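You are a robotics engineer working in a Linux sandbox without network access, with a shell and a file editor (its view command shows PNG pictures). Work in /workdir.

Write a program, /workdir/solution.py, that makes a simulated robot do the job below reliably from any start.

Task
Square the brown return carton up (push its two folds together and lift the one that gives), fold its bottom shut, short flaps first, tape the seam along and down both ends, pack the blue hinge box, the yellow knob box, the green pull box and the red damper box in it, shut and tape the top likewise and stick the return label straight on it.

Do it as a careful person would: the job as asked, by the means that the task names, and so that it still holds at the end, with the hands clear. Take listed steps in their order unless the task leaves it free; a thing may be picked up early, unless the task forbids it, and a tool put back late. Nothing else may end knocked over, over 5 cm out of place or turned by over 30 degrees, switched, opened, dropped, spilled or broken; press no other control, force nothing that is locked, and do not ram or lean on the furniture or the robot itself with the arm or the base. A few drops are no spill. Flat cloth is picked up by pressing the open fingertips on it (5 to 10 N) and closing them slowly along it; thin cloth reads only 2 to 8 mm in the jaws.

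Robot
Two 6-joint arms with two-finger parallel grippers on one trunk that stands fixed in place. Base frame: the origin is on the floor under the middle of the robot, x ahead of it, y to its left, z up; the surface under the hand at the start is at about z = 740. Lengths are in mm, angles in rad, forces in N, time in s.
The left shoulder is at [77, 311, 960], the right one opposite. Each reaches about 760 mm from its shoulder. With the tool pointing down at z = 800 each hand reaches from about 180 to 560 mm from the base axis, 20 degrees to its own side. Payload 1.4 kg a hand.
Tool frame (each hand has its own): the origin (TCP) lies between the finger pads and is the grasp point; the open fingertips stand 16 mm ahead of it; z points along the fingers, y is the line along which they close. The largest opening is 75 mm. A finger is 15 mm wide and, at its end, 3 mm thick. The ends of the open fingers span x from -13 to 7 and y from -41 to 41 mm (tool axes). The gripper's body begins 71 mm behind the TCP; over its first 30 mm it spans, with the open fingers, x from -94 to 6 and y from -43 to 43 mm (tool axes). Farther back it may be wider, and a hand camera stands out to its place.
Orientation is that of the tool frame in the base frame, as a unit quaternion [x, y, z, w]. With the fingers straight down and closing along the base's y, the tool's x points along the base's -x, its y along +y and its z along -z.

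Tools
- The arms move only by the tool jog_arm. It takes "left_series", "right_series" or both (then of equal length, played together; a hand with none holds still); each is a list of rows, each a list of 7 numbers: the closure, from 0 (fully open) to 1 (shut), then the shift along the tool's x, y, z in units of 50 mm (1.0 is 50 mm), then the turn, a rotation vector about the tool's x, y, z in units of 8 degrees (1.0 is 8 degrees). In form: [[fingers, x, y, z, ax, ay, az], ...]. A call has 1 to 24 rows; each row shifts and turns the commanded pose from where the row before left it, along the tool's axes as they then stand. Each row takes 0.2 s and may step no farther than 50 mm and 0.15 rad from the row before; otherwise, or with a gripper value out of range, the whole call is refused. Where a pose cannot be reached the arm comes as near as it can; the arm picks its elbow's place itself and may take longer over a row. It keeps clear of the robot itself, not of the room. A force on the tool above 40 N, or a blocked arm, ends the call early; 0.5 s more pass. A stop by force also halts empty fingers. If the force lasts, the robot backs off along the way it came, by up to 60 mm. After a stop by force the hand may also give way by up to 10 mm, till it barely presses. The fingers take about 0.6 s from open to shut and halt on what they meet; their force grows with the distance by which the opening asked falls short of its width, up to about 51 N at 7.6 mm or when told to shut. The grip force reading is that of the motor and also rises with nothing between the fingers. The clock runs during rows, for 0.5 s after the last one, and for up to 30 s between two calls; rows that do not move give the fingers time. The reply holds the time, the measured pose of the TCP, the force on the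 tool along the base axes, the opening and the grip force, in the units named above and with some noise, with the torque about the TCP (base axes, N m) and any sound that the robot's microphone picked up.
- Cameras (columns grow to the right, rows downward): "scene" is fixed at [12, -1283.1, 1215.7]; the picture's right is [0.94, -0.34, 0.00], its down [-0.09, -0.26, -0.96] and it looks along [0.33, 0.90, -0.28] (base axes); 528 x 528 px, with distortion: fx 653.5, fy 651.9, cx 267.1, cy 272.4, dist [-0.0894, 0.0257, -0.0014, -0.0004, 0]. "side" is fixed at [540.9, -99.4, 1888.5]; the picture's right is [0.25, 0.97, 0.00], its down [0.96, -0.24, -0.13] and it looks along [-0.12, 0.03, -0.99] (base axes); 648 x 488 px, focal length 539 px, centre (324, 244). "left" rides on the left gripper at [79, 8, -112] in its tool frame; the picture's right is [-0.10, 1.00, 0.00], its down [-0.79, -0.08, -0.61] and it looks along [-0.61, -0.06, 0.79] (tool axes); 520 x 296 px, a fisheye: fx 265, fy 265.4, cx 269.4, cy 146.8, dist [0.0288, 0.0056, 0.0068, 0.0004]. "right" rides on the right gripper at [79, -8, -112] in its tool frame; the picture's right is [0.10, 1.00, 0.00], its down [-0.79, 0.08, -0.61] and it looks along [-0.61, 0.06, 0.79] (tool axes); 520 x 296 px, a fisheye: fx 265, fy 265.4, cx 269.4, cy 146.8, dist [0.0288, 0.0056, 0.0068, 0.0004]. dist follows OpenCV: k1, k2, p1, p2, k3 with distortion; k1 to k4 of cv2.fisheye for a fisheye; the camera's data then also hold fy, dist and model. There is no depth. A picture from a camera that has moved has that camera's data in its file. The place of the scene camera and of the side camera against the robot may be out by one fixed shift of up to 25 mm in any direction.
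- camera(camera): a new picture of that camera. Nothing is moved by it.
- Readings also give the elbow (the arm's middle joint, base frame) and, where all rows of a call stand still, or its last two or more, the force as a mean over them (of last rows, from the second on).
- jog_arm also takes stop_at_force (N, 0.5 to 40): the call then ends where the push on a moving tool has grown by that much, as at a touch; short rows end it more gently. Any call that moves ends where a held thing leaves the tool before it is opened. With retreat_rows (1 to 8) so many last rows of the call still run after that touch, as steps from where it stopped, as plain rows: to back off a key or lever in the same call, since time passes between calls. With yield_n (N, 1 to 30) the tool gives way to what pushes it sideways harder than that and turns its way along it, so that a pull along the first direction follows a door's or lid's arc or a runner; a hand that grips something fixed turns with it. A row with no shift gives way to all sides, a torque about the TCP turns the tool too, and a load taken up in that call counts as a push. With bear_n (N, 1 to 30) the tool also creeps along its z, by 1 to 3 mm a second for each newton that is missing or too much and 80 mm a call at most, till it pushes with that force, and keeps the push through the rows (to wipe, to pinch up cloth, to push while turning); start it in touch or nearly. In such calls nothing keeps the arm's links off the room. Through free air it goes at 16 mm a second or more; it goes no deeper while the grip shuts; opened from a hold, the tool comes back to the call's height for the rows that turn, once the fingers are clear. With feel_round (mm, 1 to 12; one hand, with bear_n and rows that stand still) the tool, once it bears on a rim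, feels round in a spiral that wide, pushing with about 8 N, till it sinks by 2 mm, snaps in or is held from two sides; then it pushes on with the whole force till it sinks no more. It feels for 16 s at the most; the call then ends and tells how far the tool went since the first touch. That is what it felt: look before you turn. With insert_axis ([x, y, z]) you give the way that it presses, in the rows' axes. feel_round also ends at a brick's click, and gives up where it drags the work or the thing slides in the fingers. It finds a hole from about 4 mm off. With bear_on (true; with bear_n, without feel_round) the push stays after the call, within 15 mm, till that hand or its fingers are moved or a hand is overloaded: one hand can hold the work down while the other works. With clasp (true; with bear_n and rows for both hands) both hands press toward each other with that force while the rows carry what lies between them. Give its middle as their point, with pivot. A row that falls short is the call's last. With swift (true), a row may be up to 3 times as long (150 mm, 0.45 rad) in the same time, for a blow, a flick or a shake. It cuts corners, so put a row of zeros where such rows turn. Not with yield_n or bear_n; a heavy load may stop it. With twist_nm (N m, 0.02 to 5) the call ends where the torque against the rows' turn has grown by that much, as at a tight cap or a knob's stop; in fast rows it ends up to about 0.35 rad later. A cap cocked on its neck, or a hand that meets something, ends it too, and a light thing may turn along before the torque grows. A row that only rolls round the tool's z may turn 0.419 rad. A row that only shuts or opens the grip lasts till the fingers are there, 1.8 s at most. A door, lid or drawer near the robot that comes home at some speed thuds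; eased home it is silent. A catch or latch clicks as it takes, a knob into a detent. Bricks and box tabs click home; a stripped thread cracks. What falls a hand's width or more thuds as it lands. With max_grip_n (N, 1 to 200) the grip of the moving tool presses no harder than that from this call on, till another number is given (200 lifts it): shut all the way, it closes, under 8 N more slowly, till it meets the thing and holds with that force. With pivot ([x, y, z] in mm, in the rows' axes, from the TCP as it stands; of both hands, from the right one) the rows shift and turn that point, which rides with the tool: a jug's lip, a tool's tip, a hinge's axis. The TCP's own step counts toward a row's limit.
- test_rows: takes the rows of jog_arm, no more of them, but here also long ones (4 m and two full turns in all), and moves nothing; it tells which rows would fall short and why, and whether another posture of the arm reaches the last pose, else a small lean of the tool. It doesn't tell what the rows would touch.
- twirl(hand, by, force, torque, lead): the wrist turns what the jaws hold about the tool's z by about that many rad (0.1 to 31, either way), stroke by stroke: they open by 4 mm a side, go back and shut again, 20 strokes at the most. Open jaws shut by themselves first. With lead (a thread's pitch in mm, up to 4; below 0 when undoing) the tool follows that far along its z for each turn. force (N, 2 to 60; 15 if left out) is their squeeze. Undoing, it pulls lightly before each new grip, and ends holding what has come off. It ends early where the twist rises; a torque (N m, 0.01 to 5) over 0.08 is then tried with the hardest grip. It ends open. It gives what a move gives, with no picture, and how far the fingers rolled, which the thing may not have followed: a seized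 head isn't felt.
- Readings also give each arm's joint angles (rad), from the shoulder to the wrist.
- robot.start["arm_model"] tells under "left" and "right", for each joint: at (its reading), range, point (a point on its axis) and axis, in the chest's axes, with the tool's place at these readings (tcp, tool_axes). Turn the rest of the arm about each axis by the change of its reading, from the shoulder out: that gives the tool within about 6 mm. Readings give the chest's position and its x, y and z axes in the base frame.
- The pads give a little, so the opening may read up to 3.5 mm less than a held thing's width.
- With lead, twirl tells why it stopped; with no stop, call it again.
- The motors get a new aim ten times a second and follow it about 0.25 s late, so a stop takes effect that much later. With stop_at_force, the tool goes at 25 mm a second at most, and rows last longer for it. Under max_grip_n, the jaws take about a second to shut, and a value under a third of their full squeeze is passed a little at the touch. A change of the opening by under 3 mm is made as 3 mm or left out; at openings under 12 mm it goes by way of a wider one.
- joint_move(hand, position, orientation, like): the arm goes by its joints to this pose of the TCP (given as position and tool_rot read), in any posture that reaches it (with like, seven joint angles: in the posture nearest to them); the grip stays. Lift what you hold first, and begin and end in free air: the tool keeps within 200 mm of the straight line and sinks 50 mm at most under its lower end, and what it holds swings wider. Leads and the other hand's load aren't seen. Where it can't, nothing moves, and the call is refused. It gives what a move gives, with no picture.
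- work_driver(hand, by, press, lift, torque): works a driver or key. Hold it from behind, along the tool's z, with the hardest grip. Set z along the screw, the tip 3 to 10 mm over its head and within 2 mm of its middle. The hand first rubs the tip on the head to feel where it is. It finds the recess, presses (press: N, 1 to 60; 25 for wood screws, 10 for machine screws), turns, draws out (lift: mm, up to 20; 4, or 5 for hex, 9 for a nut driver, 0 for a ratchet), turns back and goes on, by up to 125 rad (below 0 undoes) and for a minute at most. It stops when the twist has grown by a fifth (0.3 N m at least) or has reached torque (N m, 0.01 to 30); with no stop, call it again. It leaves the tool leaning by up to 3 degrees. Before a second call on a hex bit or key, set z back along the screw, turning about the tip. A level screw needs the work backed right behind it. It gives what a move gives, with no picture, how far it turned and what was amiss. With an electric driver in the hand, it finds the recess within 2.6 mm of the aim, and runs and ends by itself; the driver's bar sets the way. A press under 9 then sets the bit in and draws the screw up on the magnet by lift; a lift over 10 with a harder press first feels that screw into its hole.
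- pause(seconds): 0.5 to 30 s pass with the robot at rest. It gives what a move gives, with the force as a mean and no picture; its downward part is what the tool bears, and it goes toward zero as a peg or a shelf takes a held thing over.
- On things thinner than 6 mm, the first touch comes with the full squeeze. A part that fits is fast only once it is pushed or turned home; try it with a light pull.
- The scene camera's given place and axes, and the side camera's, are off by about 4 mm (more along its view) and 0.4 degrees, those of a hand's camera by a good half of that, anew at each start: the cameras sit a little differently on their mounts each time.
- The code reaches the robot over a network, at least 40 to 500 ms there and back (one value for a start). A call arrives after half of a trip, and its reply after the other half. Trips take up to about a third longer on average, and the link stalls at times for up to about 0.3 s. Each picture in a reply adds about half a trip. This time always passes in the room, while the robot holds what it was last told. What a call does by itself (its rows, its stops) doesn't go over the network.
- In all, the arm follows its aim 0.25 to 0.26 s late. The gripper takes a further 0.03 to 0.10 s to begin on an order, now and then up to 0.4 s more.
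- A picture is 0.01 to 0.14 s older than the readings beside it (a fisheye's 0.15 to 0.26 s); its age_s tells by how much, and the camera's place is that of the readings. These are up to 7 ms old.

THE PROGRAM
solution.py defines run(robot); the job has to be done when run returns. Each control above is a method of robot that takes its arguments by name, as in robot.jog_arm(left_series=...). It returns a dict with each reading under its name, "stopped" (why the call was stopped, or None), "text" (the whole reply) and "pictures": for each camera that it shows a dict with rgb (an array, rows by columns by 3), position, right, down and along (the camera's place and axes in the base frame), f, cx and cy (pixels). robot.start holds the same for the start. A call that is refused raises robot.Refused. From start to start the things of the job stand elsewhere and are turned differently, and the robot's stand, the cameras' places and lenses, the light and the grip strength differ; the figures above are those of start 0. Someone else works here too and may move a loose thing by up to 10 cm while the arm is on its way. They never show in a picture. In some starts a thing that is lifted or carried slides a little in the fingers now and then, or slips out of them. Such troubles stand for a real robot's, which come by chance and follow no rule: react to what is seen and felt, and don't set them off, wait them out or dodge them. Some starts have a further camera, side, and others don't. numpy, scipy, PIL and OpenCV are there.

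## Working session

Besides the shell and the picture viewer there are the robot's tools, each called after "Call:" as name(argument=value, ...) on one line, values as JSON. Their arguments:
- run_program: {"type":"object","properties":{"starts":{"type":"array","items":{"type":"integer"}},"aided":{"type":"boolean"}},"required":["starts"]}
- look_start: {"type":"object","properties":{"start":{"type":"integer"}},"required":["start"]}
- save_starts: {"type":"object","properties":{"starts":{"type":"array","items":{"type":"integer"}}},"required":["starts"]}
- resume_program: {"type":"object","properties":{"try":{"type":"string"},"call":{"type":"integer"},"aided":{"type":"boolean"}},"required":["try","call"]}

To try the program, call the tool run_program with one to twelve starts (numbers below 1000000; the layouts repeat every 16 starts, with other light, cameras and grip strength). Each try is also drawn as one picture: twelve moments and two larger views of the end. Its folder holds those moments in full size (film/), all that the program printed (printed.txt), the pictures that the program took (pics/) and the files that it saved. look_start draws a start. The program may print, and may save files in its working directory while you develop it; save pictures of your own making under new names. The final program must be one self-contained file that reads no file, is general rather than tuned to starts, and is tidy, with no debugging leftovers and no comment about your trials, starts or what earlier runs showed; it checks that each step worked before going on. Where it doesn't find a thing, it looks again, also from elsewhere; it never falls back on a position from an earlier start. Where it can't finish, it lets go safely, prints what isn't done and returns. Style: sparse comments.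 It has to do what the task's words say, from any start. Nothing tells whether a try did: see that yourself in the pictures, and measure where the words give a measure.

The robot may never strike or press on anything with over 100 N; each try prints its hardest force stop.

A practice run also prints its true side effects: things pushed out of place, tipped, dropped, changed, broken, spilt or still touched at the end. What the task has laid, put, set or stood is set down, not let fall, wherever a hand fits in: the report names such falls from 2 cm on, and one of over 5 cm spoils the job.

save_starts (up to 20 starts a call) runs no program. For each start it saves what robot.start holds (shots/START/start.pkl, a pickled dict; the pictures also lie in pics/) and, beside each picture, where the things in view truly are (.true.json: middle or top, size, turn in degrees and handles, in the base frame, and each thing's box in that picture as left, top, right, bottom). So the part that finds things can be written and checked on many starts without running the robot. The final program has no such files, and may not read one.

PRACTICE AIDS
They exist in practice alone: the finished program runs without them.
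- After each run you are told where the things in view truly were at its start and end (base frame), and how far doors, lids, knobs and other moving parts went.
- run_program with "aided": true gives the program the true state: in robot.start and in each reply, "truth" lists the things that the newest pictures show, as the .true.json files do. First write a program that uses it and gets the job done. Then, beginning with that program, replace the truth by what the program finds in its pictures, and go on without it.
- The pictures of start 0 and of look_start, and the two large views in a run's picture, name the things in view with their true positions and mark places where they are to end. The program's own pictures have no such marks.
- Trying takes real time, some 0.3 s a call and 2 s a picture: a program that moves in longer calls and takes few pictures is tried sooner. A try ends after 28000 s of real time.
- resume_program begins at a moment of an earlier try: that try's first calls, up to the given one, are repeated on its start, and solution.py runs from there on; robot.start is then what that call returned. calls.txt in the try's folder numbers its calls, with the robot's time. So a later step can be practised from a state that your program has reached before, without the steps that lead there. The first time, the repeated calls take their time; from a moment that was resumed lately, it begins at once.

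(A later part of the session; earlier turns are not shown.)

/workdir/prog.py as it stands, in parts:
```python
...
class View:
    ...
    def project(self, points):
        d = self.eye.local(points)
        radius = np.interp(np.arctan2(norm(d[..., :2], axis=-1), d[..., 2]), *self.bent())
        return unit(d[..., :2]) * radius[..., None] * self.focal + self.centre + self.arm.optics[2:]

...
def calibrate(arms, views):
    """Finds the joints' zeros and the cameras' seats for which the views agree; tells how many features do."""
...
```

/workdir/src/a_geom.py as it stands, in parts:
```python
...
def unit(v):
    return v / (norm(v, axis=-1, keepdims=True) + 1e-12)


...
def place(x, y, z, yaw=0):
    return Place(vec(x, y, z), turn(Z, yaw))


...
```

Call:
run_program(starts=[16,17,18,19,20,21,22,23], aided=true)

```text
start 16: the program ran to its end; ended at 202 s after 112 calls; force stops 0; side effects: none; picture: runs/077_start16/film.png
truly, at the start (base frame, mm): brown return carton middle [417.0, -74.0, 742.0], turned -14.0 degrees; blue hinge box middle [365.0, 320.0, 759.0], turned 141.0 degrees; brown return carton inside top [406.0, -117.0, 818.0], turned -14.0 degrees; yellow knob box middle [632.0, 295.0, 759.0], turned -140.0 degrees; green pull box middle [611.0, 143.0, 755.0], turned -161.0 degrees; red damper box middle [434.0, 185.0, 754.0], turned -39.0 degrees; return label middle [471.0, -536.0, 815.0], turned -78.0 degrees; brown return carton left bottom flap middle [362.0, -148.0, 748.0], turned to 0.0 degrees (shut 90.0, open 0.0); brown return carton front bottom flap middle [395.0, -160.0, 742.0], turned to 0.0 degrees (shut 90.0, open 0.0); brown return carton left wall middle [383.0, -66.0, 748.0], turned to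 2.0 degrees (shut 90.0, open 0.0); brown return carton left top flap middle [404.0, 17.0, 748.0], turned to 0.0 degrees (shut 90.0, open 0.0); red tape gun middle [468.0, -315.0, 769.0], turned -12.0 degrees; brown return carton front top flap middle [439.0, 12.0, 742.0], turned to 0.0 degrees (shut 90.0, open 0.0); brown return carton back bottom flap middle [540.0, -197.0, 751.0], turned to 0.0 degrees (shut 90.0, open 0.0); brown return carton back wall middle [562.0, -111.0, 751.0], turned to 178.0 degrees (shut 90.0, open 0.0); brown return carton back top flap middle [584.0, -25.0, 751.0], turned to 0.0 degrees (shut 90.0, open 0.0)
truly, at the end (base frame, mm): brown return carton middle [417.0, -74.0, 742.0], turned -14.0 degrees; blue hinge box middle [365.0, 320.0, 759.0], turned 141.0 degrees; brown return carton inside top [406.0, -117.0, 818.0], turned -14.0 degrees; yellow knob box middle [632.0, 295.0, 759.0], turned -140.0 degrees; green pull box middle [611.0, 143.0, 755.0], turned -161.0 degrees; red damper box middle [434.0, 185.0, 754.0], turned -39.0 degrees; return label middle [471.0, -536.0, 815.0], turned -78.0 degrees; label feeder middle [496.0, -530.0, 777.0], turned -78.0 degrees; red tape gun middle [468.0, -315.0, 769.0], turned -12.0 degrees; brown return carton left bottom flap middle [362.0, -148.0, 748.0], turned to 0.0 degrees (shut 90.0, open 0.0); brown return carton front bottom flap middle [395.0, -160.0, 742.0], turned to 0.0 degrees (shut 90.0, open 0.0); brown return carton back bottom flap middle [540.0, -197.0, 751.0], turned to 0.0 degrees (shut 90.0, open 0.0)
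truly, parts that move: brown return carton left bottom flap turns from 90 (shut) to 0 (open) degrees: 0 at the start, 0 to 0 on the way, 0 at the end; brown return carton front bottom flap turns from 90 (shut) to 0 (open) degrees: 0 at the start, 0 to 0 on the way, 0 at the end; brown return carton left wall turns from 90 (shut) to 0 (open) degrees: 2 at the start, 2 to 2 on the way, 2 at the end; brown return carton left top flap turns from 90 (shut) to 0 (open) degrees: 0 at the start, 0 to 0 on the way, 0 at the end; brown return carton front top flap turns from 90 (shut) to 0 (open) degrees: 0 at the start, 0 to 0 on the way, 0 at the end; brown return carton back bottom flap turns from 90 (shut) to 0 (open) degrees: 0 at the start, 0 to 0 on the way, 0 at the end; brown return carton back wall turns from 90 (shut) to 0 (open) degrees: 178 at the start, 178 to 178 on the way, 178 at the end; brown return carton back top flap turns from 90 (shut) to 0 (open) degrees: 0 at the start, 0 to 0 on the way, 0 at the end

start 17: the program ran to its end; ended at 137 s after 112 calls; force stops 0; side effects: none; picture: runs/077_start17/film.png
truly, at the start (base frame, mm): brown return carton middle [509.0, 154.0, 742.0], turned -93.0 degrees; blue hinge box middle [502.0, 345.0, 759.0], turned 64.0 degrees; brown return carton inside top [464.0, 156.0, 818.0], turned -93.0 degrees; yellow knob box middle [750.0, 413.0, 759.0], turned 97.0 degrees; green pull box middle [523.0, 512.0, 755.0], turned -48.0 degrees; red damper box middle [682.0, 186.0, 754.0], turned 134.0 degrees; return label middle [572.0, -398.0, 815.0], turned -61.0 degrees; brown return carton back bottom flap middle [413.0, 9.0, 751.0], turned to 0.0 degrees (shut 90.0, open 0.0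); brown return carton right bottom flap middle [416.0, -27.0, 744.0], turned to -0.0 degrees (shut 90.0, open 0.0); brown return carton back wall middle [502.0, 5.0, 751.0], turned to 178.0 degrees (shut 90.0, open 0.0); brown return carton right wall middle [501.0, -31.0, 744.0], turned to 2.0 degrees (shut 90.0, open 0.0); brown return carton front bottom flap middle [420.0, 158.0, 742.0], turned to 0.0 degrees (shut 90.0, open 0.0); brown return carton left bottom flap middle [425.0, 193.0, 748.0], turned to 0.0 degrees (shut 90.0, open 0.0); brown return carton right top flap middle [585.0, -34.0, 744.0], turned to -0.0 degrees (shut 90.0, open 0.0); brown return carton back top flap middle [591.0, 1.0, 751.0], turned to 0.0 degrees (shut 90.0, open 0.0); brown return carton left wall middle [510.0, 189.0, 748.0], turned to 2.0 degrees (shut 90.0, open 0.0)
truly, at the end (base frame, mm): blue hinge box middle [502.0, 345.0, 759.0], turned 64.0 degrees; brown return carton inside top [464.0, 156.0, 818.0], turned -93.0 degrees; yellow knob box middle [750.0, 413.0, 759.0], turned 97.0 degrees; green pull box middle [523.0, 512.0, 755.0], turned -48.0 degrees; red damper box middle [682.0, 186.0, 754.0], turned 134.0 degrees; return label middle [572.0, -398.0, 815.0], turned -61.0 degrees; brown return carton left bottom flap middle [425.0, 193.0, 748.0], turned to 0.0 degrees (shut 90.0, open 0.0); label feeder middle [595.0, -386.0, 777.0], turned -61.0 degrees; brown return carton front bottom flap middle [420.0, 158.0, 742.0], turned to 0.0 degrees (shut 90.0, open 0.0); brown return carton left wall middle [510.0, 189.0, 748.0], turned to 2.0 degrees (shut 90.0, open 0.0)
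truly, parts that move: brown return carton back bottom flap turns from 90 (shut) to 0 (open) degrees: 0 at the start, 0 to 0 on the way, 0 at the end; brown return carton right bottom flap turns from 90 (shut) to 0 (open) degrees: -0 at the start, -0 to -0 on the way, -0 at the end; brown return carton back wall turns from 90 (shut) to 0 (open) degrees: 178 at the start, 178 to 178 on the way, 178 at the end; brown return carton right wall turns from 90 (shut) to 0 (open) degrees: 2 at the start, 2 to 2 on the way, 2 at the end; brown return carton front bottom flap turns from 90 (shut) to 0 (open) degrees: 0 at the start, 0 to 0 on the way, 0 at the end; brown return carton left bottom flap turns from 90 (shut) to 0 (open) degrees: 0 at the start, 0 to 0 on the way, 0 at the end; brown return carton right top flap turns from 90 (shut) to 0 (open) degrees: -0 at the start, -0 to -0 on the way, -0 at the end; brown return carton back top flap turns from 90 (shut) to 0 (open) degrees: 0 at the start, 0 to 0 on the way, 0 at the end

start 18: the program ran to its end; ended at 144 s after 112 calls; force stops 0; side effects: none; picture: runs/077_start18/film.png
truly, at the start (base frame, mm): brown return carton middle [481.0, 154.0, 742.0], turned -81.0 degrees; blue hinge box middle [693.0, 468.0, 759.0], turned -124.0 degrees; brown return carton inside top [437.0, 148.0, 818.0], turned -81.0 degrees; yellow knob box middle [566.0, 566.0, 759.0], turned 174.0 degrees; green pull box middle [677.0, 343.0, 755.0], turned -7.0 degrees; red damper box middle [432.0, 487.0, 754.0], turned 161.0 degrees; return label middle [706.0, -369.0, 815.0], turned -103.0 degrees; brown return carton back bottom flap middle [416.0, -7.0, 751.0], turned to 0.0 degrees (shut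 90.0, open 0.0); brown return carton right bottom flap middle [425.0, -41.0, 744.0], turned to -0.0 degrees (shut 90.0, open 0.0); brown return carton left bottom flap middle [391.0, 176.0, 748.0], turned to 0.0 degrees (shut 90.0, open 0.0); brown return carton front bottom flap middle [393.0, 141.0, 742.0], turned to 0.0 degrees (shut 90.0, open 0.0); brown return carton left wall middle [475.0, 189.0, 748.0], turned to 2.0 degrees (shut 90.0, open 0.0); brown return carton back wall middle [503.0, 6.0, 751.0], turned to 178.0 degrees (shut 90.0, open 0.0); brown return carton left top flap middle [559.0, 202.0, 748.0], turned to 0.0 degrees (shut 90.0, open 0.0); brown return carton front top flap middle [568.0, 168.0, 742.0], turned to 0.0 degrees (shut 90.0, open 0.0); brown return carton back top flap middle [591.0, 20.0, 751.0], turned to 0.0 degrees (shut 90.0, open 0.0)
truly, at the end (base frame, mm): brown return carton middle [481.0, 154.0, 742.0], turned -81.0 degrees; blue hinge box middle [693.0, 468.0, 759.0], turned -124.0 degrees; brown return carton inside top [437.0, 148.0, 818.0], turned -81.0 degrees; yellow knob box middle [566.0, 566.0, 759.0], turned 174.0 degrees; green pull box middle [677.0, 343.0, 755.0], turned -7.0 degrees; red damper box middle [432.0, 487.0, 754.0], turned 161.0 degrees; return label middle [706.0, -369.0, 815.0], turned -103.0 degrees; brown return carton left bottom flap middle [391.0, 176.0, 748.0], turned to 0.0 degrees (shut 90.0, open 0.0); brown return carton left wall middle [475.0, 189.0, 748.0], turned to 2.0 degrees (shut 90.0, open 0.0); brown return carton front bottom flap middle [393.0, 141.0, 742.0], turned to 0.0 degrees (shut 90.0, open 0.0); brown return carton left top flap middle [559.0, 202.0, 748.0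], turned to 0.0 degrees (shut 90.0, open 0.0)
truly, parts that move: brown return carton back bottom flap turns from 90 (shut) to 0 (open) degrees: 0 at the start, 0 to 0 on the way, 0 at the end; brown return carton right bottom flap turns from 90 (shut) to 0 (open) degrees: -0 at the start, -0 to -0 on the way, -0 at the end; brown return carton left bottom flap turns from 90 (shut) to 0 (open) degrees: 0 at the start, 0 to 0 on the way, 0 at the end; brown return carton front bottom flap turns from 90 (shut) to 0 (open) degrees: 0 at the start, 0 to 0 on the way, 0 at the end; brown return carton left wall turns from 90 (shut) to 0 (open) degrees: 2 at the start, 2 to 2 on the way, 2 at the end; brown return carton back wall turns from 90 (shut) to 0 (open) degrees: 178 at the start, 178 to 178 on the way, 178 at the end; brown return carton left top flap turns from 90 (shut) to 0 (open) degrees: 0 at the start, 0 to 0 on the way, 0 at the end; brown return carton front top flap turns from 90 (shut) to 0 (open) degrees: 0 at the start, 0 to 0 on the way, 0 at the end

start 19: the program ran to its end; ended at 149 s after 112 calls; force stops 0; side effects: none; picture: runs/077_start19/film.png
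truly, at the start (base frame, mm): brown return carton middle [490.0, 210.0, 742.0], turned -90.0 degrees; blue hinge box middle [374.0, 375.0, 759.0], turned 23.0 degrees; brown return carton inside top [445.0, 210.0, 818.0], turned -90.0 degrees; yellow knob box middle [459.0, 564.0, 759.0], turned 80.0 degrees; green pull box middle [540.0, 372.0, 755.0], turned -173.0 degrees; red damper box middle [612.0, 566.0, 754.0], turned 46.0 degrees; return label middle [575.0, -305.0, 815.0], turned -90.0 degrees; brown return carton back bottom flap middle [401.0, 60.0, 751.0], turned to 0.0 degrees (shut 90.0, open 0.0); brown return carton left bottom flap middle [405.0, 245.0, 748.0], turned to 0.0 degrees (shut 90.0, open 0.0); brown return carton back wall middle [490.0, 60.0, 751.0], turned to 178.0 degrees (shut 90.0, open 0.0); brown return carton front bottom flap middle [401.0, 210.0, 742.0], turned to 0.0 degrees (shut 90.0, open 0.0); brown return carton left wall middle [490.0, 245.0, 748.0], turned to 2.0 degrees (shut 90.0, open 0.0); red tape gun middle [524.0, -156.0, 769.0], turned 10.0 degrees; brown return carton back top flap middle [579.0, 60.0, 751.0], turned to 0.0 degrees (shut 90.0, open 0.0); brown return carton left top flap middle [575.0, 245.0, 748.0], turned to 0.0 degrees (shut 90.0, open 0.0); brown return carton front top flap middle [579.0, 210.0, 742.0], turned to 0.0 degrees (shut 90.0, open 0.0)
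truly, at the end (base frame, mm): brown return carton middle [490.0, 210.0, 742.0], turned -90.0 degrees; blue hinge box middle [374.0, 375.0, 759.0], turned 23.0 degrees; brown return carton inside top [445.0, 210.0, 818.0], turned -90.0 degrees; yellow knob box middle [459.0, 564.0, 759.0], turned 80.0 degrees; green pull box middle [540.0, 372.0, 755.0], turned -173.0 degrees; red damper box middle [612.0, 566.0, 754.0], turned 46.0 degrees; return label middle [575.0, -305.0, 815.0], turned -90.0 degrees; brown return carton left bottom flap middle [405.0, 245.0, 748.0], turned to 0.0 degrees (shut 90.0, open 0.0); brown return carton front bottom flap middle [401.0, 210.0, 742.0], turned to 0.0 degrees (shut 90.0, open 0.0); brown return carton left wall middle [490.0, 245.0, 748.0], turned to 2.0 degrees (shut 90.0, open 0.0); label feeder middle [601.0, -305.0, 777.0], turned -90.0 degrees; brown return carton left top flap middle [575.0, 245.0, 748.0], turned to 0.0 degrees (shut 90.0, open 0.0)
truly, parts that move: brown return carton back bottom flap turns from 90 (shut) to 0 (open) degrees: 0 at the start, 0 to 0 on the way, 0 at the end; brown return carton left bottom flap turns from 90 (shut) to 0 (open) degrees: 0 at the start, 0 to 0 on the way, 0 at the end; brown return carton back wall turns from 90 (shut) to 0 (open) degrees: 178 at the start, 178 to 178 on the way, 178 at the end; brown return carton front bottom flap turns from 90 (shut) to 0 (open) degrees: 0 at the start, 0 to 0 on the way, 0 at the end; brown return carton left wall turns from 90 (shut) to 0 (open) degrees: 2 at the start, 2 to 2 on the way, 2 at the end; brown return carton back top flap turns from 90 (shut) to 0 (open) degrees: 0 at the start, 0 to 0 on the way, 0 at the end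; brown return carton left top flap turns from 90 (shut) to 0 (open) degrees: 0 at the start, 0 to 0 on the way, 0 at the end; brown return carton front top flap turns from 90 (shut) to 0 (open) degrees: 0 at the start, 0 to 0 on the way, 0 at the end

start 20: the program ran to its end; ended at 145 s after 112 calls; force stops 0; side effects: none; picture: runs/077_start20/film.png
truly, at the start (base frame, mm): brown return carton middle [378.0, 206.0, 742.0], turned -94.0 degrees; blue hinge box middle [480.0, 389.0, 759.0], turned -168.0 degrees; brown return carton inside top [334.0, 209.0, 818.0], turned -94.0 degrees; yellow knob box middle [427.0, 554.0, 759.0], turned 103.0 degrees; green pull box middle [358.0, 419.0, 755.0], turned -71.0 degrees; red damper box middle [560.0, 535.0, 754.0], turned -128.0 degrees; return label middle [431.0, -327.0, 815.0], turned -81.0 degrees; brown return carton back bottom flap middle [280.0, 62.0, 751.0], turned to 0.0 degrees (shut 90.0, open 0.0); brown return carton right bottom flap middle [281.0, 27.0, 744.0], turned to -0.0 degrees (shut 90.0, open 0.0); brown return carton back wall middle [369.0, 56.0, 751.0], turned to 178.0 degrees (shut 90.0, open 0.0); brown return carton right wall middle [366.0, 21.0, 744.0], turned to 2.0 degrees (shut 90.0, open 0.0); brown return carton right top flap middle [451.0, 16.0, 744.0], turned to -0.0 degrees (shut 90.0, open 0.0); brown return carton back top flap middle [457.0, 51.0, 751.0], turned to 0.0 degrees (shut 90.0, open 0.0); brown return carton front bottom flap middle [290.0, 212.0, 742.0], turned to 0.0 degrees (shut 90.0, open 0.0); brown return carton left bottom flap middle [296.0, 247.0, 748.0], turned to 0.0 degrees (shut 90.0, open 0.0); red tape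 gun middle [481.0, -124.0, 769.0], turned 8.0 degrees
truly, at the end (base frame, mm): blue hinge box middle [480.0, 389.0, 759.0], turned -168.0 degrees; brown return carton inside top [334.0, 209.0, 818.0], turned -94.0 degrees; yellow knob box middle [427.0, 554.0, 759.0], turned 103.0 degrees; green pull box middle [358.0, 419.0, 755.0], turned -71.0 degrees; red damper box middle [560.0, 535.0, 754.0], turned -128.0 degrees; return label middle [431.0, -327.0, 815.0], turned -81.0 degrees; brown return carton left bottom flap middle [296.0, 247.0, 748.0], turned to 0.0 degrees (shut 90.0, open 0.0); label feeder middle [456.0, -323.0, 777.0], turned -81.0 degrees; brown return carton left wall middle [381.0, 241.0, 748.0], turned to 2.0 degrees (shut 90.0, open 0.0); brown return carton front bottom flap middle [290.0, 212.0, 742.0], turned to 0.0 degrees (shut 90.0, open 0.0); brown return carton left top flap middle [465.0, 235.0, 748.0], turned to 0.0 degrees (shut 90.0, open 0.0); brown return carton front top flap middle [467.0, 200.0, 742.0], turned to 0.0 degrees (shut 90.0, open 0.0); brown return carton back bottom flap middle [280.0, 62.0, 751.0], turned to 0.0 degrees (shut 90.0, open 0.0)
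truly, parts that move: brown return carton back bottom flap turns from 90 (shut) to 0 (open) degrees: 0 at the start, 0 to 0 on the way, 0 at the end; brown return carton right bottom flap turns from 90 (shut) to 0 (open) degrees: -0 at the start, -0 to -0 on the way, -0 at the end; brown return carton back wall turns from 90 (shut) to 0 (open) degrees: 178 at the start, 178 to 178 on the way, 178 at the end; brown return carton right wall turns from 90 (shut) to 0 (open) degrees: 2 at the start, 2 to 2 on the way, 2 at the end; brown return carton right top flap turns from 90 (shut) to 0 (open) degrees: -0 at the start, -0 to -0 on the way, -0 at the end; brown return carton back top flap turns from 90 (shut) to 0 (open) degrees: 0 at the start, 0 to 0 on the way, 0 at the end; brown return carton front bottom flap turns from 90 (shut) to 0 (open) degrees: 0 at the start, 0 to 0 on the way, 0 at the end; brown return carton left bottom flap turns from 90 (shut) to 0 (open) degrees: 0 at the start, 0 to 0 on the way, 0 at the end

start 21: the program ran to its end; ended at 178 s after 113 calls; force stops 0; side effects: none; picture: runs/077_start21/film.png
truly, at the start (base frame, mm): brown return carton middle [468.0, 136.0, 742.0], turned -88.0 degrees; blue hinge box middle [472.0, 442.0, 759.0], turned 97.0 degrees; brown return carton inside top [423.0, 134.0, 818.0], turned -88.0 degrees; yellow knob box middle [338.0, 335.0, 759.0], turned 26.0 degrees; green pull box middle [653.0, 244.0, 755.0], turned 67.0 degrees; red damper box middle [328.0, 497.0, 754.0], turned -33.0 degrees; return label middle [412.0, -404.0, 815.0], turned -74.0 degrees; brown return carton back bottom flap middle [384.0, -17.0, 751.0], turned to 0.0 degrees (shut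 90.0, open 0.0); brown return carton right bottom flap middle [389.0, -52.0, 744.0], turned to -0.0 degrees (shut 90.0, open 0.0); brown return carton front bottom flap middle [379.0, 133.0, 742.0], turned to 0.0 degrees (shut 90.0, open 0.0); brown return carton left bottom flap middle [382.0, 168.0, 748.0], turned to 0.0 degrees (shut 90.0, open 0.0); brown return carton back wall middle [473.0, -14.0, 751.0], turned to 178.0 degrees (shut 90.0, open 0.0); brown return carton left wall middle [467.0, 171.0, 748.0], turned to 2.0 degrees (shut 90.0, open 0.0); brown return carton back top flap middle [562.0, -11.0, 751.0], turned to 0.0 degrees (shut 90.0, open 0.0); brown return carton front top flap middle [557.0, 139.0, 742.0], turned to 0.0 degrees (shut 90.0, open 0.0); brown return carton left top flap middle [552.0, 174.0, 748.0], turned to 0.0 degrees (shut 90.0, open 0.0)
truly, at the end (base frame, mm): brown return carton middle [468.0, 136.0, 742.0], turned -88.0 degrees; blue hinge box middle [472.0, 442.0, 759.0], turned 97.0 degrees; brown return carton inside top [423.0, 134.0, 818.0], turned -88.0 degrees; yellow knob box middle [338.0, 335.0, 759.0], turned 26.0 degrees; green pull box middle [653.0, 244.0, 755.0], turned 67.0 degrees; red damper box middle [328.0, 497.0, 754.0], turned -33.0 degrees; return label middle [412.0, -404.0, 815.0], turned -74.0 degrees; label feeder middle [437.0, -397.0, 777.0], turned -74.0 degrees; brown return carton left bottom flap middle [382.0, 168.0, 748.0], turned to 0.0 degrees (shut 90.0, open 0.0); brown return carton front bottom flap middle [379.0, 133.0, 742.0], turned to 0.0 degrees (shut 90.0, open 0.0); brown return carton left wall middle [467.0, 171.0, 748.0], turned to 2.0 degrees (shut 90.0, open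 0.0); red tape gun middle [519.0, -200.0, 769.0], turned 5.0 degrees
truly, parts that move: brown return carton back bottom flap turns from 90 (shut) to 0 (open) degrees: 0 at the start, 0 to 0 on the way, 0 at the end; brown return carton right bottom flap turns from 90 (shut) to 0 (open) degrees: -0 at the start, -0 to -0 on the way, -0 at the end; brown return carton front bottom flap turns from 90 (shut) to 0 (open) degrees: 0 at the start, 0 to 0 on the way, 0 at the end; brown return carton left bottom flap turns from 90 (shut) to 0 (open) degrees: 0 at the start, 0 to 0 on the way, 0 at the end; brown return carton back wall turns from 90 (shut) to 0 (open) degrees: 178 at the start, 178 to 178 on the way, 178 at the end; brown return carton left wall turns from 90 (shut) to 0 (open) degrees: 2 at the start, 2 to 2 on the way, 2 at the end; brown return carton back top flap turns from 90 (shut) to 0 (open) degrees: 0 at the start, 0 to 0 on the way, 0 at the end; brown return carton front top flap turns from 90 (shut) to 0 (open) degrees: 0 at the start, 0 to 0 on the way, 0 at the end

start 22: the program ran to its end; ended at 177 s after 113 calls; force stops 0; side effects: none; picture: runs/077_start22/film.png
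truly, at the start (base frame, mm): brown return carton middle [421.0, 267.0, 742.0], turned -86.0 degrees; blue hinge box middle [695.0, 253.0, 759.0], turned -84.0 degrees; brown return carton inside top [377.0, 264.0, 818.0], turned -86.0 degrees; yellow knob box middle [387.0, 462.0, 759.0], turned 8.0 degrees; green pull box middle [488.0, 476.0, 755.0], turned 85.0 degrees; red damper box middle [632.0, 503.0, 754.0], turned 7.0 degrees; return label middle [472.0, -346.0, 815.0], turned -71.0 degrees; brown return carton right bottom flap middle [350.0, 76.0, 744.0], turned to -0.0 degrees (shut 90.0, open 0.0); brown return carton back bottom flap middle [344.0, 111.0, 751.0], turned to 0.0 degrees (shut 90.0, open 0.0); brown return carton right wall middle [435.0, 82.0, 744.0], turned to 2.0 degrees (shut 90.0, open 0.0); brown return carton back wall middle [432.0, 118.0, 751.0], turned to 178.0 degrees (shut 90.0, open 0.0); brown return carton front bottom flap middle [333.0, 261.0, 742.0], turned to 0.0 degrees (shut 90.0, open 0.0); brown return carton right top flap middle [520.0, 89.0, 744.0], turned to -0.0 degrees (shut 90.0, open 0.0); brown return carton left bottom flap middle [334.0, 296.0, 748.0], turned to 0.0 degrees (shut 90.0, open 0.0); brown return carton back top flap middle [521.0, 124.0, 751.0], turned to 0.0 degrees (shut 90.0, open 0.0); brown return carton left wall middle [419.0, 302.0, 748.0], turned to 2.0 degrees (shut 90.0, open 0.0)
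truly, at the end (base frame, mm): brown return carton middle [421.0, 267.0, 742.0], turned -86.0 degrees; blue hinge box middle [695.0, 253.0, 759.0], turned -84.0 degrees; brown return carton inside top [377.0, 264.0, 818.0], turned -86.0 degrees; yellow knob box middle [387.0, 462.0, 759.0], turned 8.0 degrees; green pull box middle [488.0, 476.0, 755.0], turned 85.0 degrees; red damper box middle [632.0, 503.0, 754.0], turned 7.0 degrees; return label middle [472.0, -346.0, 815.0], turned -71.0 degrees; brown return carton left bottom flap middle [334.0, 296.0, 748.0], turned to 0.0 degrees (shut 90.0, open 0.0); brown return carton front bottom flap middle [333.0, 261.0, 742.0], turned to 0.0 degrees (shut 90.0, open 0.0); brown return carton left wall middle [419.0, 302.0, 748.0], turned to 2.0 degrees (shut 90.0, open 0.0); label feeder middle [496.0, -337.0, 777.0], turned -71.0 degrees; brown return carton left top flap middle [503.0, 308.0, 748.0], turned to 0.0 degrees (shut 90.0, open 0.0); brown return carton front top flap middle [510.0, 274.0, 742.0], turned to 0.0 degrees (shut 90.0, open 0.0); brown return carton back bottom flap middle [344.0, 111.0, 751.0], turned to 0.0 degrees (shut 90.0, open 0.0); brown return carton back wall middle [432.0, 118.0, 751.0], turned to 178.0 degrees (shut 90.0, open 0.0)
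truly, parts that move: brown return carton right bottom flap turns from 90 (shut) to 0 (open) degrees: -0 at the start, -0 to -0 on the way, -0 at the end; brown return carton back bottom flap turns from 90 (shut) to 0 (open) degrees: 0 at the start, 0 to 0 on the way, 0 at the end; brown return carton right wall turns from 90 (shut) to 0 (open) degrees: 2 at the start, 2 to 2 on the way, 2 at the end; brown return carton back wall turns from 90 (shut) to 0 (open) degrees: 178 at the start, 178 to 178 on the way, 178 at the end; brown return carton front bottom flap turns from 90 (shut) to 0 (open) degrees: 0 at the start, 0 to 0 on the way, 0 at the end; brown return carton right top flap turns from 90 (shut) to 0 (open) degrees: -0 at the start, -0 to -0 on the way, -0 at the end; brown return carton left bottom flap turns from 90 (shut) to 0 (open) degrees: 0 at the start, 0 to 0 on the way, 0 at the end; brown return carton back top flap turns from 90 (shut) to 0 (open) degrees: 0 at the start, 0 to 0 on the way, 0 at the end

start 23: the program ran to its end; ended at 196 s after 112 calls; force stops 0; side effects: none; picture: runs/077_start23/film.png
truly, at the start (base frame, mm): brown return carton middle [379.0, 83.0, 742.0], turned -79.0 degrees; blue hinge box middle [249.0, 327.0, 759.0], turned -96.0 degrees; brown return carton inside top [335.0, 74.0, 818.0], turned -79.0 degrees; yellow knob box middle [352.0, 354.0, 759.0], turned -150.0 degrees; green pull box middle [617.0, 332.0, 755.0], turned 133.0 degrees; red damper box middle [488.0, 337.0, 754.0], turned -85.0 degrees; return label middle [504.0, -416.0, 815.0], turned -109.0 degrees; label feeder middle [528.0, -425.0, 777.0], turned -109.0 degrees; brown return carton left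 bottom flap middle [288.0, 101.0, 748.0], turned to 0.0 degrees (shut 90.0, open 0.0); brown return carton left wall middle [372.0, 117.0, 748.0], turned to 2.0 degrees (shut 90.0, open 0.0); red tape gun middle [501.0, -260.0, 769.0], turned 6.0 degrees; brown return carton front bottom flap middle [291.0, 66.0, 742.0], turned to 0.0 degrees (shut 90.0, open 0.0); brown return carton left top flap middle [455.0, 134.0, 748.0], turned to 0.0 degrees (shut 90.0, open 0.0); brown return carton right bottom flap middle [331.0, -115.0, 744.0], turned to -0.0 degrees (shut 90.0, open 0.0); brown return carton front top flap middle [466.0, 100.0, 742.0], turned to 0.0 degrees (shut 90.0, open 0.0); brown return carton back bottom flap middle [320.0, -81.0, 751.0], turned to 0.0 degrees (shut 90.0, open 0.0)
truly, at the end (base frame, mm): brown return carton middle [379.0, 83.0, 742.0], turned -79.0 degrees; blue hinge box middle [249.0, 327.0, 759.0], turned -96.0 degrees; brown return carton inside top [335.0, 74.0, 818.0], turned -79.0 degrees; yellow knob box middle [352.0, 354.0, 759.0], turned -150.0 degrees; green pull box middle [617.0, 332.0, 755.0], turned 133.0 degrees; red damper box middle [488.0, 337.0, 754.0], turned -85.0 degrees; return label middle [504.0, -416.0, 815.0], turned -109.0 degrees; label feeder middle [528.0, -425.0, 777.0], turned -109.0 degrees; red tape gun middle [501.0, -260.0, 769.0], turned 6.0 degrees; brown return carton left wall middle [372.0, 117.0, 748.0], turned to 2.0 degrees (shut 90.0, open 0.0); brown return carton left bottom flap middle [288.0, 101.0, 748.0], turned to 0.0 degrees (shut 90.0, open 0.0); brown return carton left top flap middle [455.0, 134.0, 748.0], turned to 0.0 degrees (shut 90.0, open 0.0); brown return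 carton right bottom flap middle [331.0, -115.0, 744.0], turned to -0.0 degrees (shut 90.0, open 0.0); brown return carton front bottom flap middle [291.0, 66.0, 742.0], turned to 0.0 degrees (shut 90.0, open 0.0)
truly, parts that move: brown return carton left bottom flap turns from 90 (shut) to 0 (open) degrees: 0 at the start, 0 to 0 on the way, 0 at the end; brown return carton left wall turns from 90 (shut) to 0 (open) degrees: 2 at the start, 2 to 2 on the way, 2 at the end; brown return carton front bottom flap turns from 90 (shut) to 0 (open) degrees: 0 at the start, 0 to 0 on the way, 0 at the end; brown return carton left top flap turns from 90 (shut) to 0 (open) degrees: 0 at the start, 0 to 0 on the way, 0 at the end; brown return carton right bottom flap turns from 90 (shut) to 0 (open) degrees: -0 at the start, -0 to -0 on the way, -0 at the end; brown return carton front top flap turns from 90 (shut) to 0 (open) degrees: 0 at the start, 0 to 0 on the way, 0 at the end; brown return carton back bottom flap turns from 90 (shut) to 0 (open) degrees: 0 at the start, 0 to 0 on the way, 0 at the end; brown return carton back wall turns from 90 (shut) to 0 (open) degrees: 178 at the start, 178 to 178 on the way, 178 at the end
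```

```bash
cd /workdir; for d in $(ls -d runs/077*); do echo $d; cat $d/log.txt | cut -c1-200; done; du -sh runs; df -h /workdir | tail -1
```

```text
runs/077_start16
[112 201s] 12728 9.33317375 [-2.4  0.4 -0.5 -0.5 -1.9  1.3] [-1.1 -0.   0.1  3.7  1.9 -1. ]
runs/077_start17
[112 137s] 12821 9.15126608 [ 2.6  0.4 -0.   1.6  0.1 -1.3] [ 2.2  0.3 -0.7 -3.3 -1.4 -1.7]
runs/077_start18
[112 144s] 13639 9.431943684 [ 0.6  0.2  0.7  2.2 -2.4  0.2] [ 2.   0.4 -0.6 -0.7  1.4 -0.1]
runs/077_start19
[112 149s] 9563 8.850075169 [0.2 0.3 0.4 2.  0.6 3.1] [-0.1  0.5 -0.9  1.9 -1.3 -1.8]
runs/077_start20
[112 145s] 7445 8.561895628 [2.2 0.2 0.5 3.2 2.1 0.5] [ 0.5  0.2 -0.3  0.4 -2.3  1.3]
runs/077_start21
[113 178s] 12622 9.078006635000001 [-1.8 -0.2  0.3 -3.5 -0.9  4.6] [-0.2  0.  -0.2  0.2  2.7 -0.8]
runs/077_start22
[113 177s] 11736 9.096315876 [ 0.9 -0.2  1.  -1.   2.6  2.6] [-0.4 -0.   0.  -0.3 -1.6 -1.9]
runs/077_start23
[112 195s] 10857 8.536295042 [ 3.3  0.3  0.9  5.7  0.  -0.3] [ 3.4 -0.1 -0.  -1.8  0.2  2. ]
2.1G	runs
/dev/vda        252G  3.7G   78G   5% /
```

```bash
cd /workdir; cat > sv.py <<'E'
from dev import *
import warnings; warnings.simplefilter('ignore')
def load(st):
    f=f'/workdir/v/sv{st}.pkl'
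    if os.path.exists(f): return pickle.load(open(f,'rb'))
    arms,V,T,s0=pickle.load(open(sorted(glob.glob(f'/workdir/runs/*_start{st}/survey.pkl'))[-1],'rb')); calibrate(arms,V)
    pickle.dump((arms,V,T,s0),open(f,'wb')); return arms,V,T,s0
def grid(ims,cols,sc=1,rgb=True):
    ims=[cv2.resize(np.clip(i,0,255).astype('u1'),None,fx=sc,fy=sc,interpolation=cv2.INTER_AREA if sc<1 else cv2.INTER_CUBIC) for i in ims]
    ims=[np.dstack([i]*3) if i.ndim==2 else i for i in ims]
    while len(ims)%cols: ims.append(ims[0]*0)
    cv2.imwrite('/workdir/v/a.png',np.vstack([np.hstack(ims[i:i+cols]) for i in range(0,len(ims),cols)])[:,:,::-1])
E
python3 - <<'E'
from sv import *
for st in range(16,24): load(st)
arms,V,T,s0=load(19)
grid([v.rgb*(.55+.45*v.free[...,None]) for v in V],6,.6)
print(T.keys()); print(T['label feeder'],T.get('leaflet'))
E
```

```text
dict_keys(['carton', 'blue hinge box', 'inside', 'yellow knob box', 'green pull box', 'red damper box', 'return label', 'back bottom flap', 'left bottom flap', 'back wall', 'front bottom flap', 'left wall', 'red tape gun', 'back top flap', 'left top flap', 'front top flap', 'label feeder', 'right bottom flap', 'right wall', 'right top flap'])
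{'name': 'label feeder', 'centre': array([ 601., -305.,  777.]), 'size': [120.0, 118.0, 75.0], 'yaw': -90.0, 'tilt': 0, 'foot_top_z': [740.0, 815.0]} None
```

View /workdir/v/a.png

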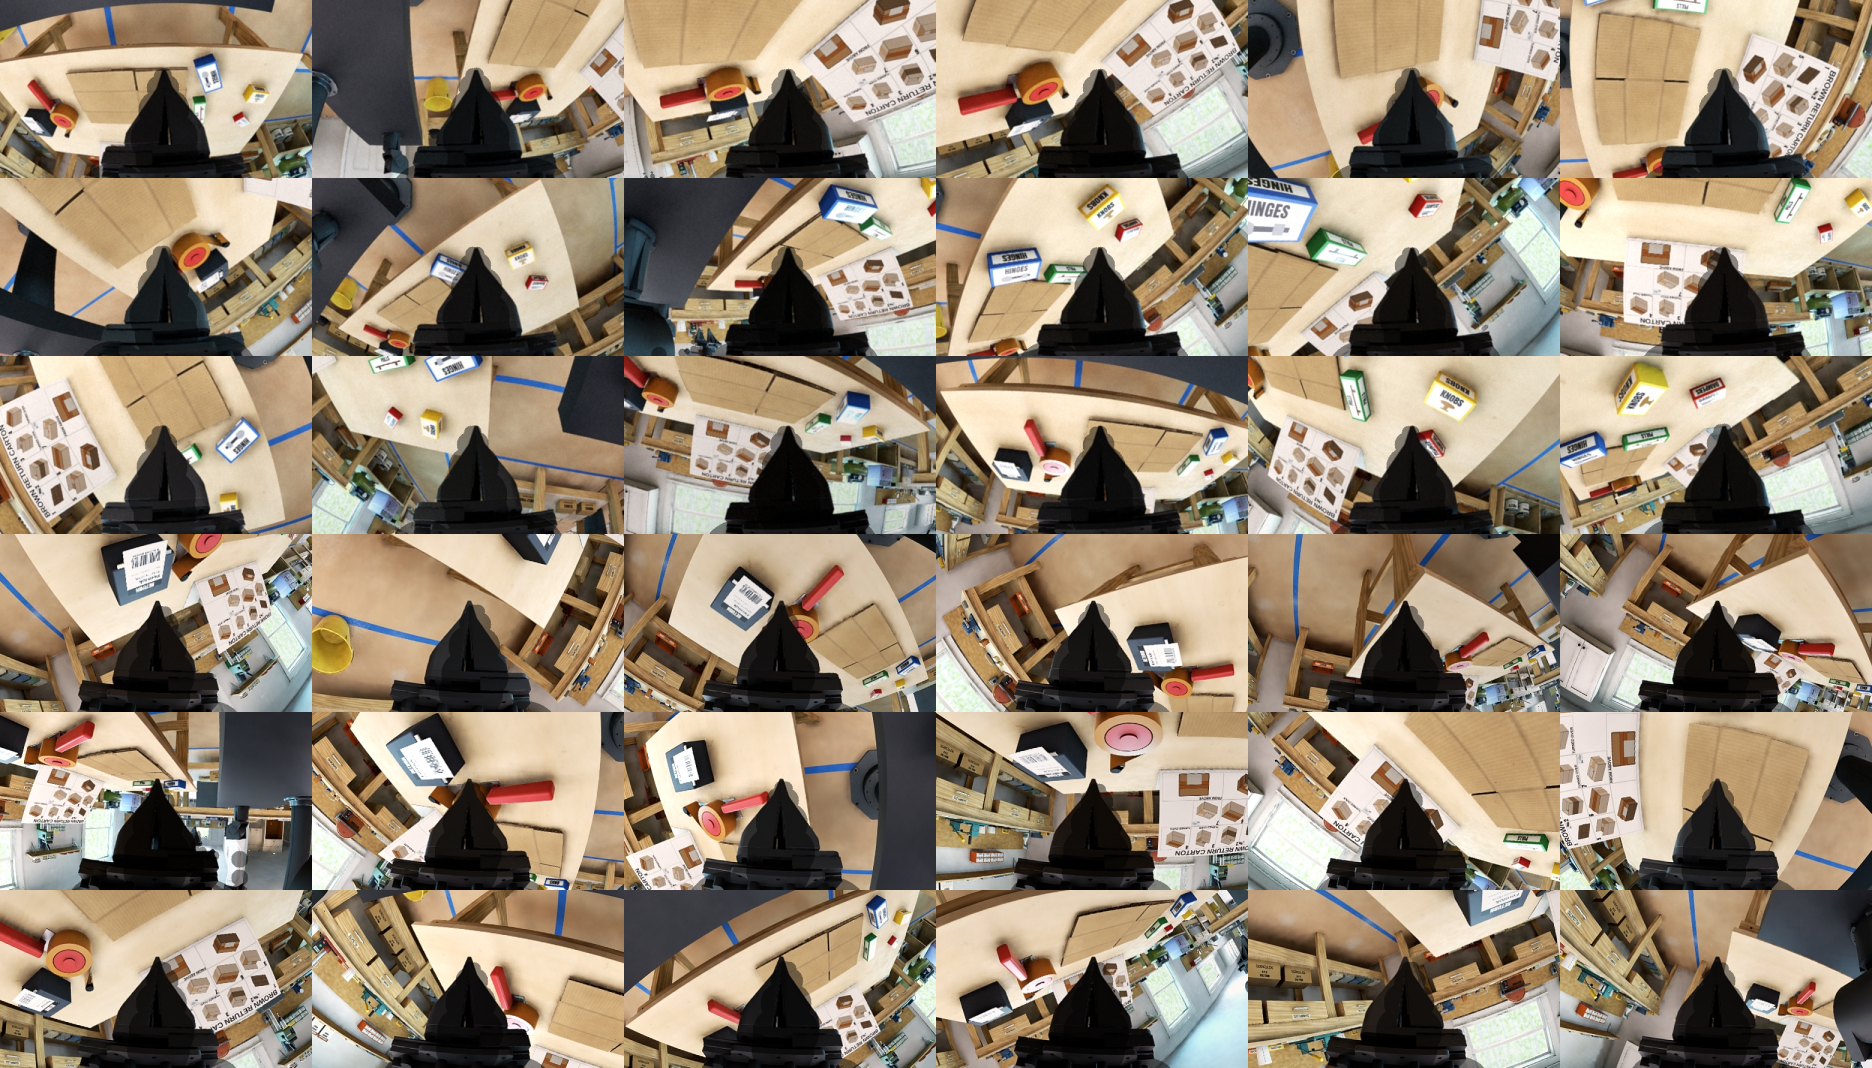

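```bash
cd /workdir; cat > t.py <<'E'
from sv import *
def sample(v,P,img=None):
    uv=v.project(P).astype('f4'); c=cv2.remap((v.rgb if img is None else img).astype('f4'),uv[...,0],uv[...,1],cv2.INTER_LINEAR)
    ok=cv2.remap(v.free,uv[...,0],uv[...,1],cv2.INTER_NEAREST)>0
    c[~ok]=np.nan; return c
G=np.stack([*np.mgrid[1000:100:-3,800:-800:-3],np.full((300,534),TABLE)],-1).astype(float)
ims=[]
for st in range(16,24):
    arms,V,T,s0=load(st)
    S=np.array([sample(v,G) for v in V]); el=np.array([unit(v.eye.p-G)[...,2] for v in V]); S[el<.45]=np.nan
    M=np.nanmedian(S,0)
    for it in range(2):
        g=np.nanmedian((S/M)[:,::4,::4].reshape(len(V),-1,3),1); M=np.nanmedian(S/g[:,None,None],0)
    ims.append(np.nan_to_num(M))
grid(ims,3,1.15)
E
time python3 t.py
```

```text
real	0m24.505s
user	0m22.391s
sys	0m2.277s
```

View /workdir/v/a.png

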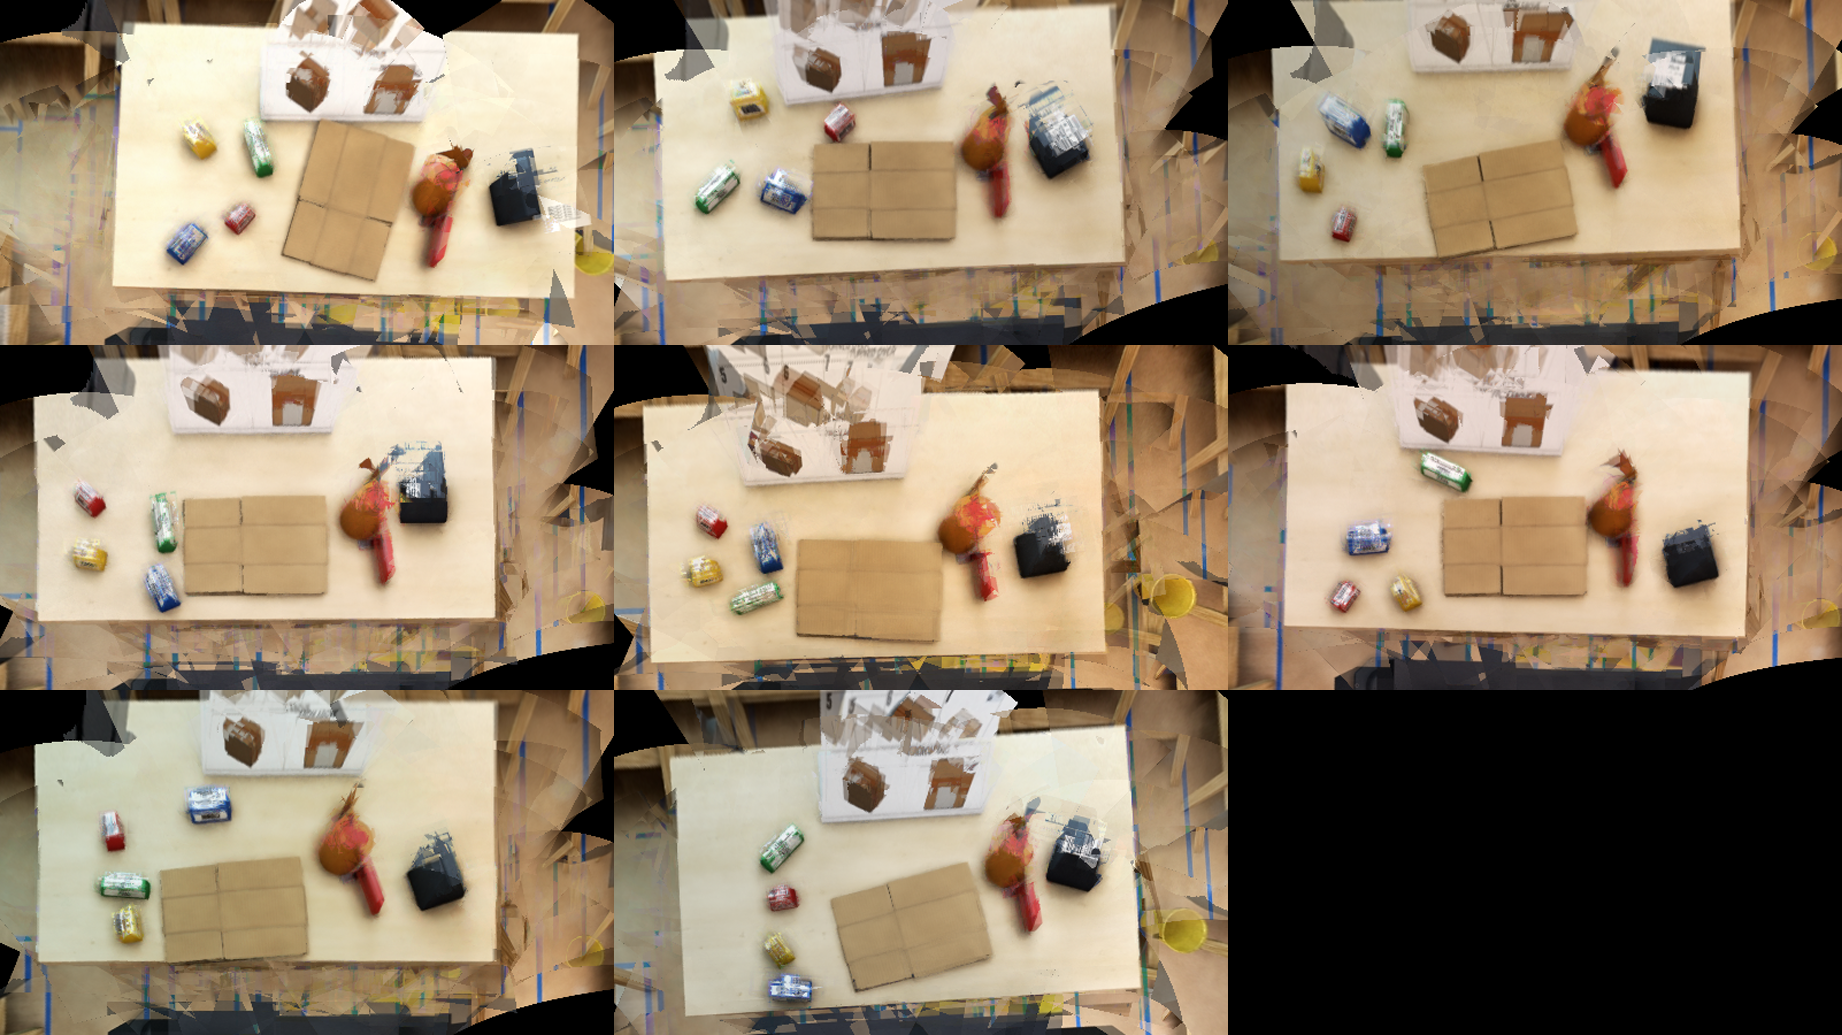

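```bash
cd /workdir; cat >> sv.py <<'E'
def sample(v,P,img=None):
    uv=v.project(P).astype('f4'); c=cv2.remap((v.rgb if img is None else img).astype('f4'),uv[...,0],uv[...,1],cv2.INTER_LINEAR)
    ok=cv2.remap(v.free,uv[...,0],uv[...,1],cv2.INTER_NEAREST)>0
    c[~ok]=np.nan; return c
def ortho(V,pl,z,hx,hy,res=.6,el=.6,far=520):
    a,b=np.mgrid[hy:-hy:-res,-hx:hx:res]; G=pl(np.stack([b,a,a*0],-1)); G[...,2]=z
    S=np.array([sample(v,G) for v in V if unit(v.eye.p-G.mean((0,1)))[2]>el and norm(v.eye.p-pl.p)<far])
    M=np.nan_to_num(np.nanmedian(S,0))
    for x in range(-(hx//50)*50,hx,50): M[:8,int((x+hx)/res)]=(0,255,0) if x else (255,0,0)
    for y in range(-(hy//50)*50,hy,50): M[min(int((hy-y)/res),len(M)-1),:8]=(0,255,0) if y else (255,0,0)
    return M
P=lambda t: place(*t['centre'],t['yaw'])
E
python3 - <<'E'
from sv import *
ims=[]
for st in (19,23):
    arms,V,T,s0=load(st); print(T['red tape gun'])
    for z in (785,797): ims.append(ortho(V,P(T['red tape gun']),z,180,90))
    ims.append(ortho(V,P(T['return label']),815,180,90))
    for n in ('blue hinge box','green pull box','red damper box'): ims.append(ortho(V,P(T[n]),T[n]['foot_top_z'][1],180,90))
grid(ims,3)
# chroma of the table per view
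for st in (16,19,22):
    arms,V,T,s0=load(st); o=[]
    G=np.stack([*np.mgrid[330:700:8,-400:450:8],np.full((47,107),TABLE)],-1).astype(float)
    for v in V:
        c=sample(v,G).reshape(-1,3); c=c[~np.isnan(c[:,0])]
        if len(c)<300: continue
        s=c.sum(1); c=np.median(c[(s>np.percentile(s,60))&(s<=np.percentile(s,90))],0); o.append('%d/%d/%d'%(c[1],100*np.log(c[0]/c[1]),100*np.log(c[1]/c[2])))
    print(st,' '.join(o))
E
```

```text
{'name': 'red tape gun', 'centre': array([ 524., -156.,  769.]), 'size': [307.0, 125.0, 58.0], 'yaw': 10.0, 'tilt': 0, 'foot_top_z': [740.0, 798.0], 'handles': array([[ 435., -189.,  769.]])}
{'name': 'red tape gun', 'centre': array([ 501., -260.,  769.]), 'size': [307.0, 125.0, 58.0], 'yaw': 6.0, 'tilt': 0, 'foot_top_z': [740.0, 798.0], 'handles': array([[ 410., -287.,  769.]])}
16 242/4/14 214/9/16 210/9/21 244/3/13 248/2/14 245/3/12 207/9/18 253/0/10 240/5/14 229/8/17 205/9/19 184/15/25 192/11/22 245/3/14 254/0/13 246/3/13 245/3/12 252/0/12 221/5/13 237/3/12 211/4/13 182/11/19 206/7/16 228/4/12 207/6/16 237/6/14 222/4/11 166/13/14 201/7/16 222/6/11 198/7/14 219/4/12 18/18/25
19 219/7/12 206/9/16 221/9/15 217/9/15 210/9/14 211/9/16 194/10/19 171/14/26 223/7/12 210/7/13 223/7/12 236/7/12 221/7/13 224/5/11 199/7/14 227/7/12 225/7/13 216/7/13 217/7/10 190/9/14 211/9/15 193/9/12 202/9/11 207/11/13 198/11/16 224/9/13 204/8/13 228/7/12 211/9/15 207/9/14 230/8/13 218/8/13 212/8/13 198/11/14
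22 200/0/15 217/0/15 211/0/16 205/0/15 213/0/16 213/0/17 207/0/16 192/1/18 195/0/14 207/0/15 223/-1/14 213/0/13 200/0/17 232/-2/11 227/-1/14 193/-1/13 209/-1/14 211/0/15 221/11/17 218/12/19 173/11/20 182/13/23 195/13/19 182/13/21 179/12/19 180/12/18 207/11/18 190/14/24 190/12/20 205/12/19 191/12/21 189/13/22 185/13/22 189/13/21
```

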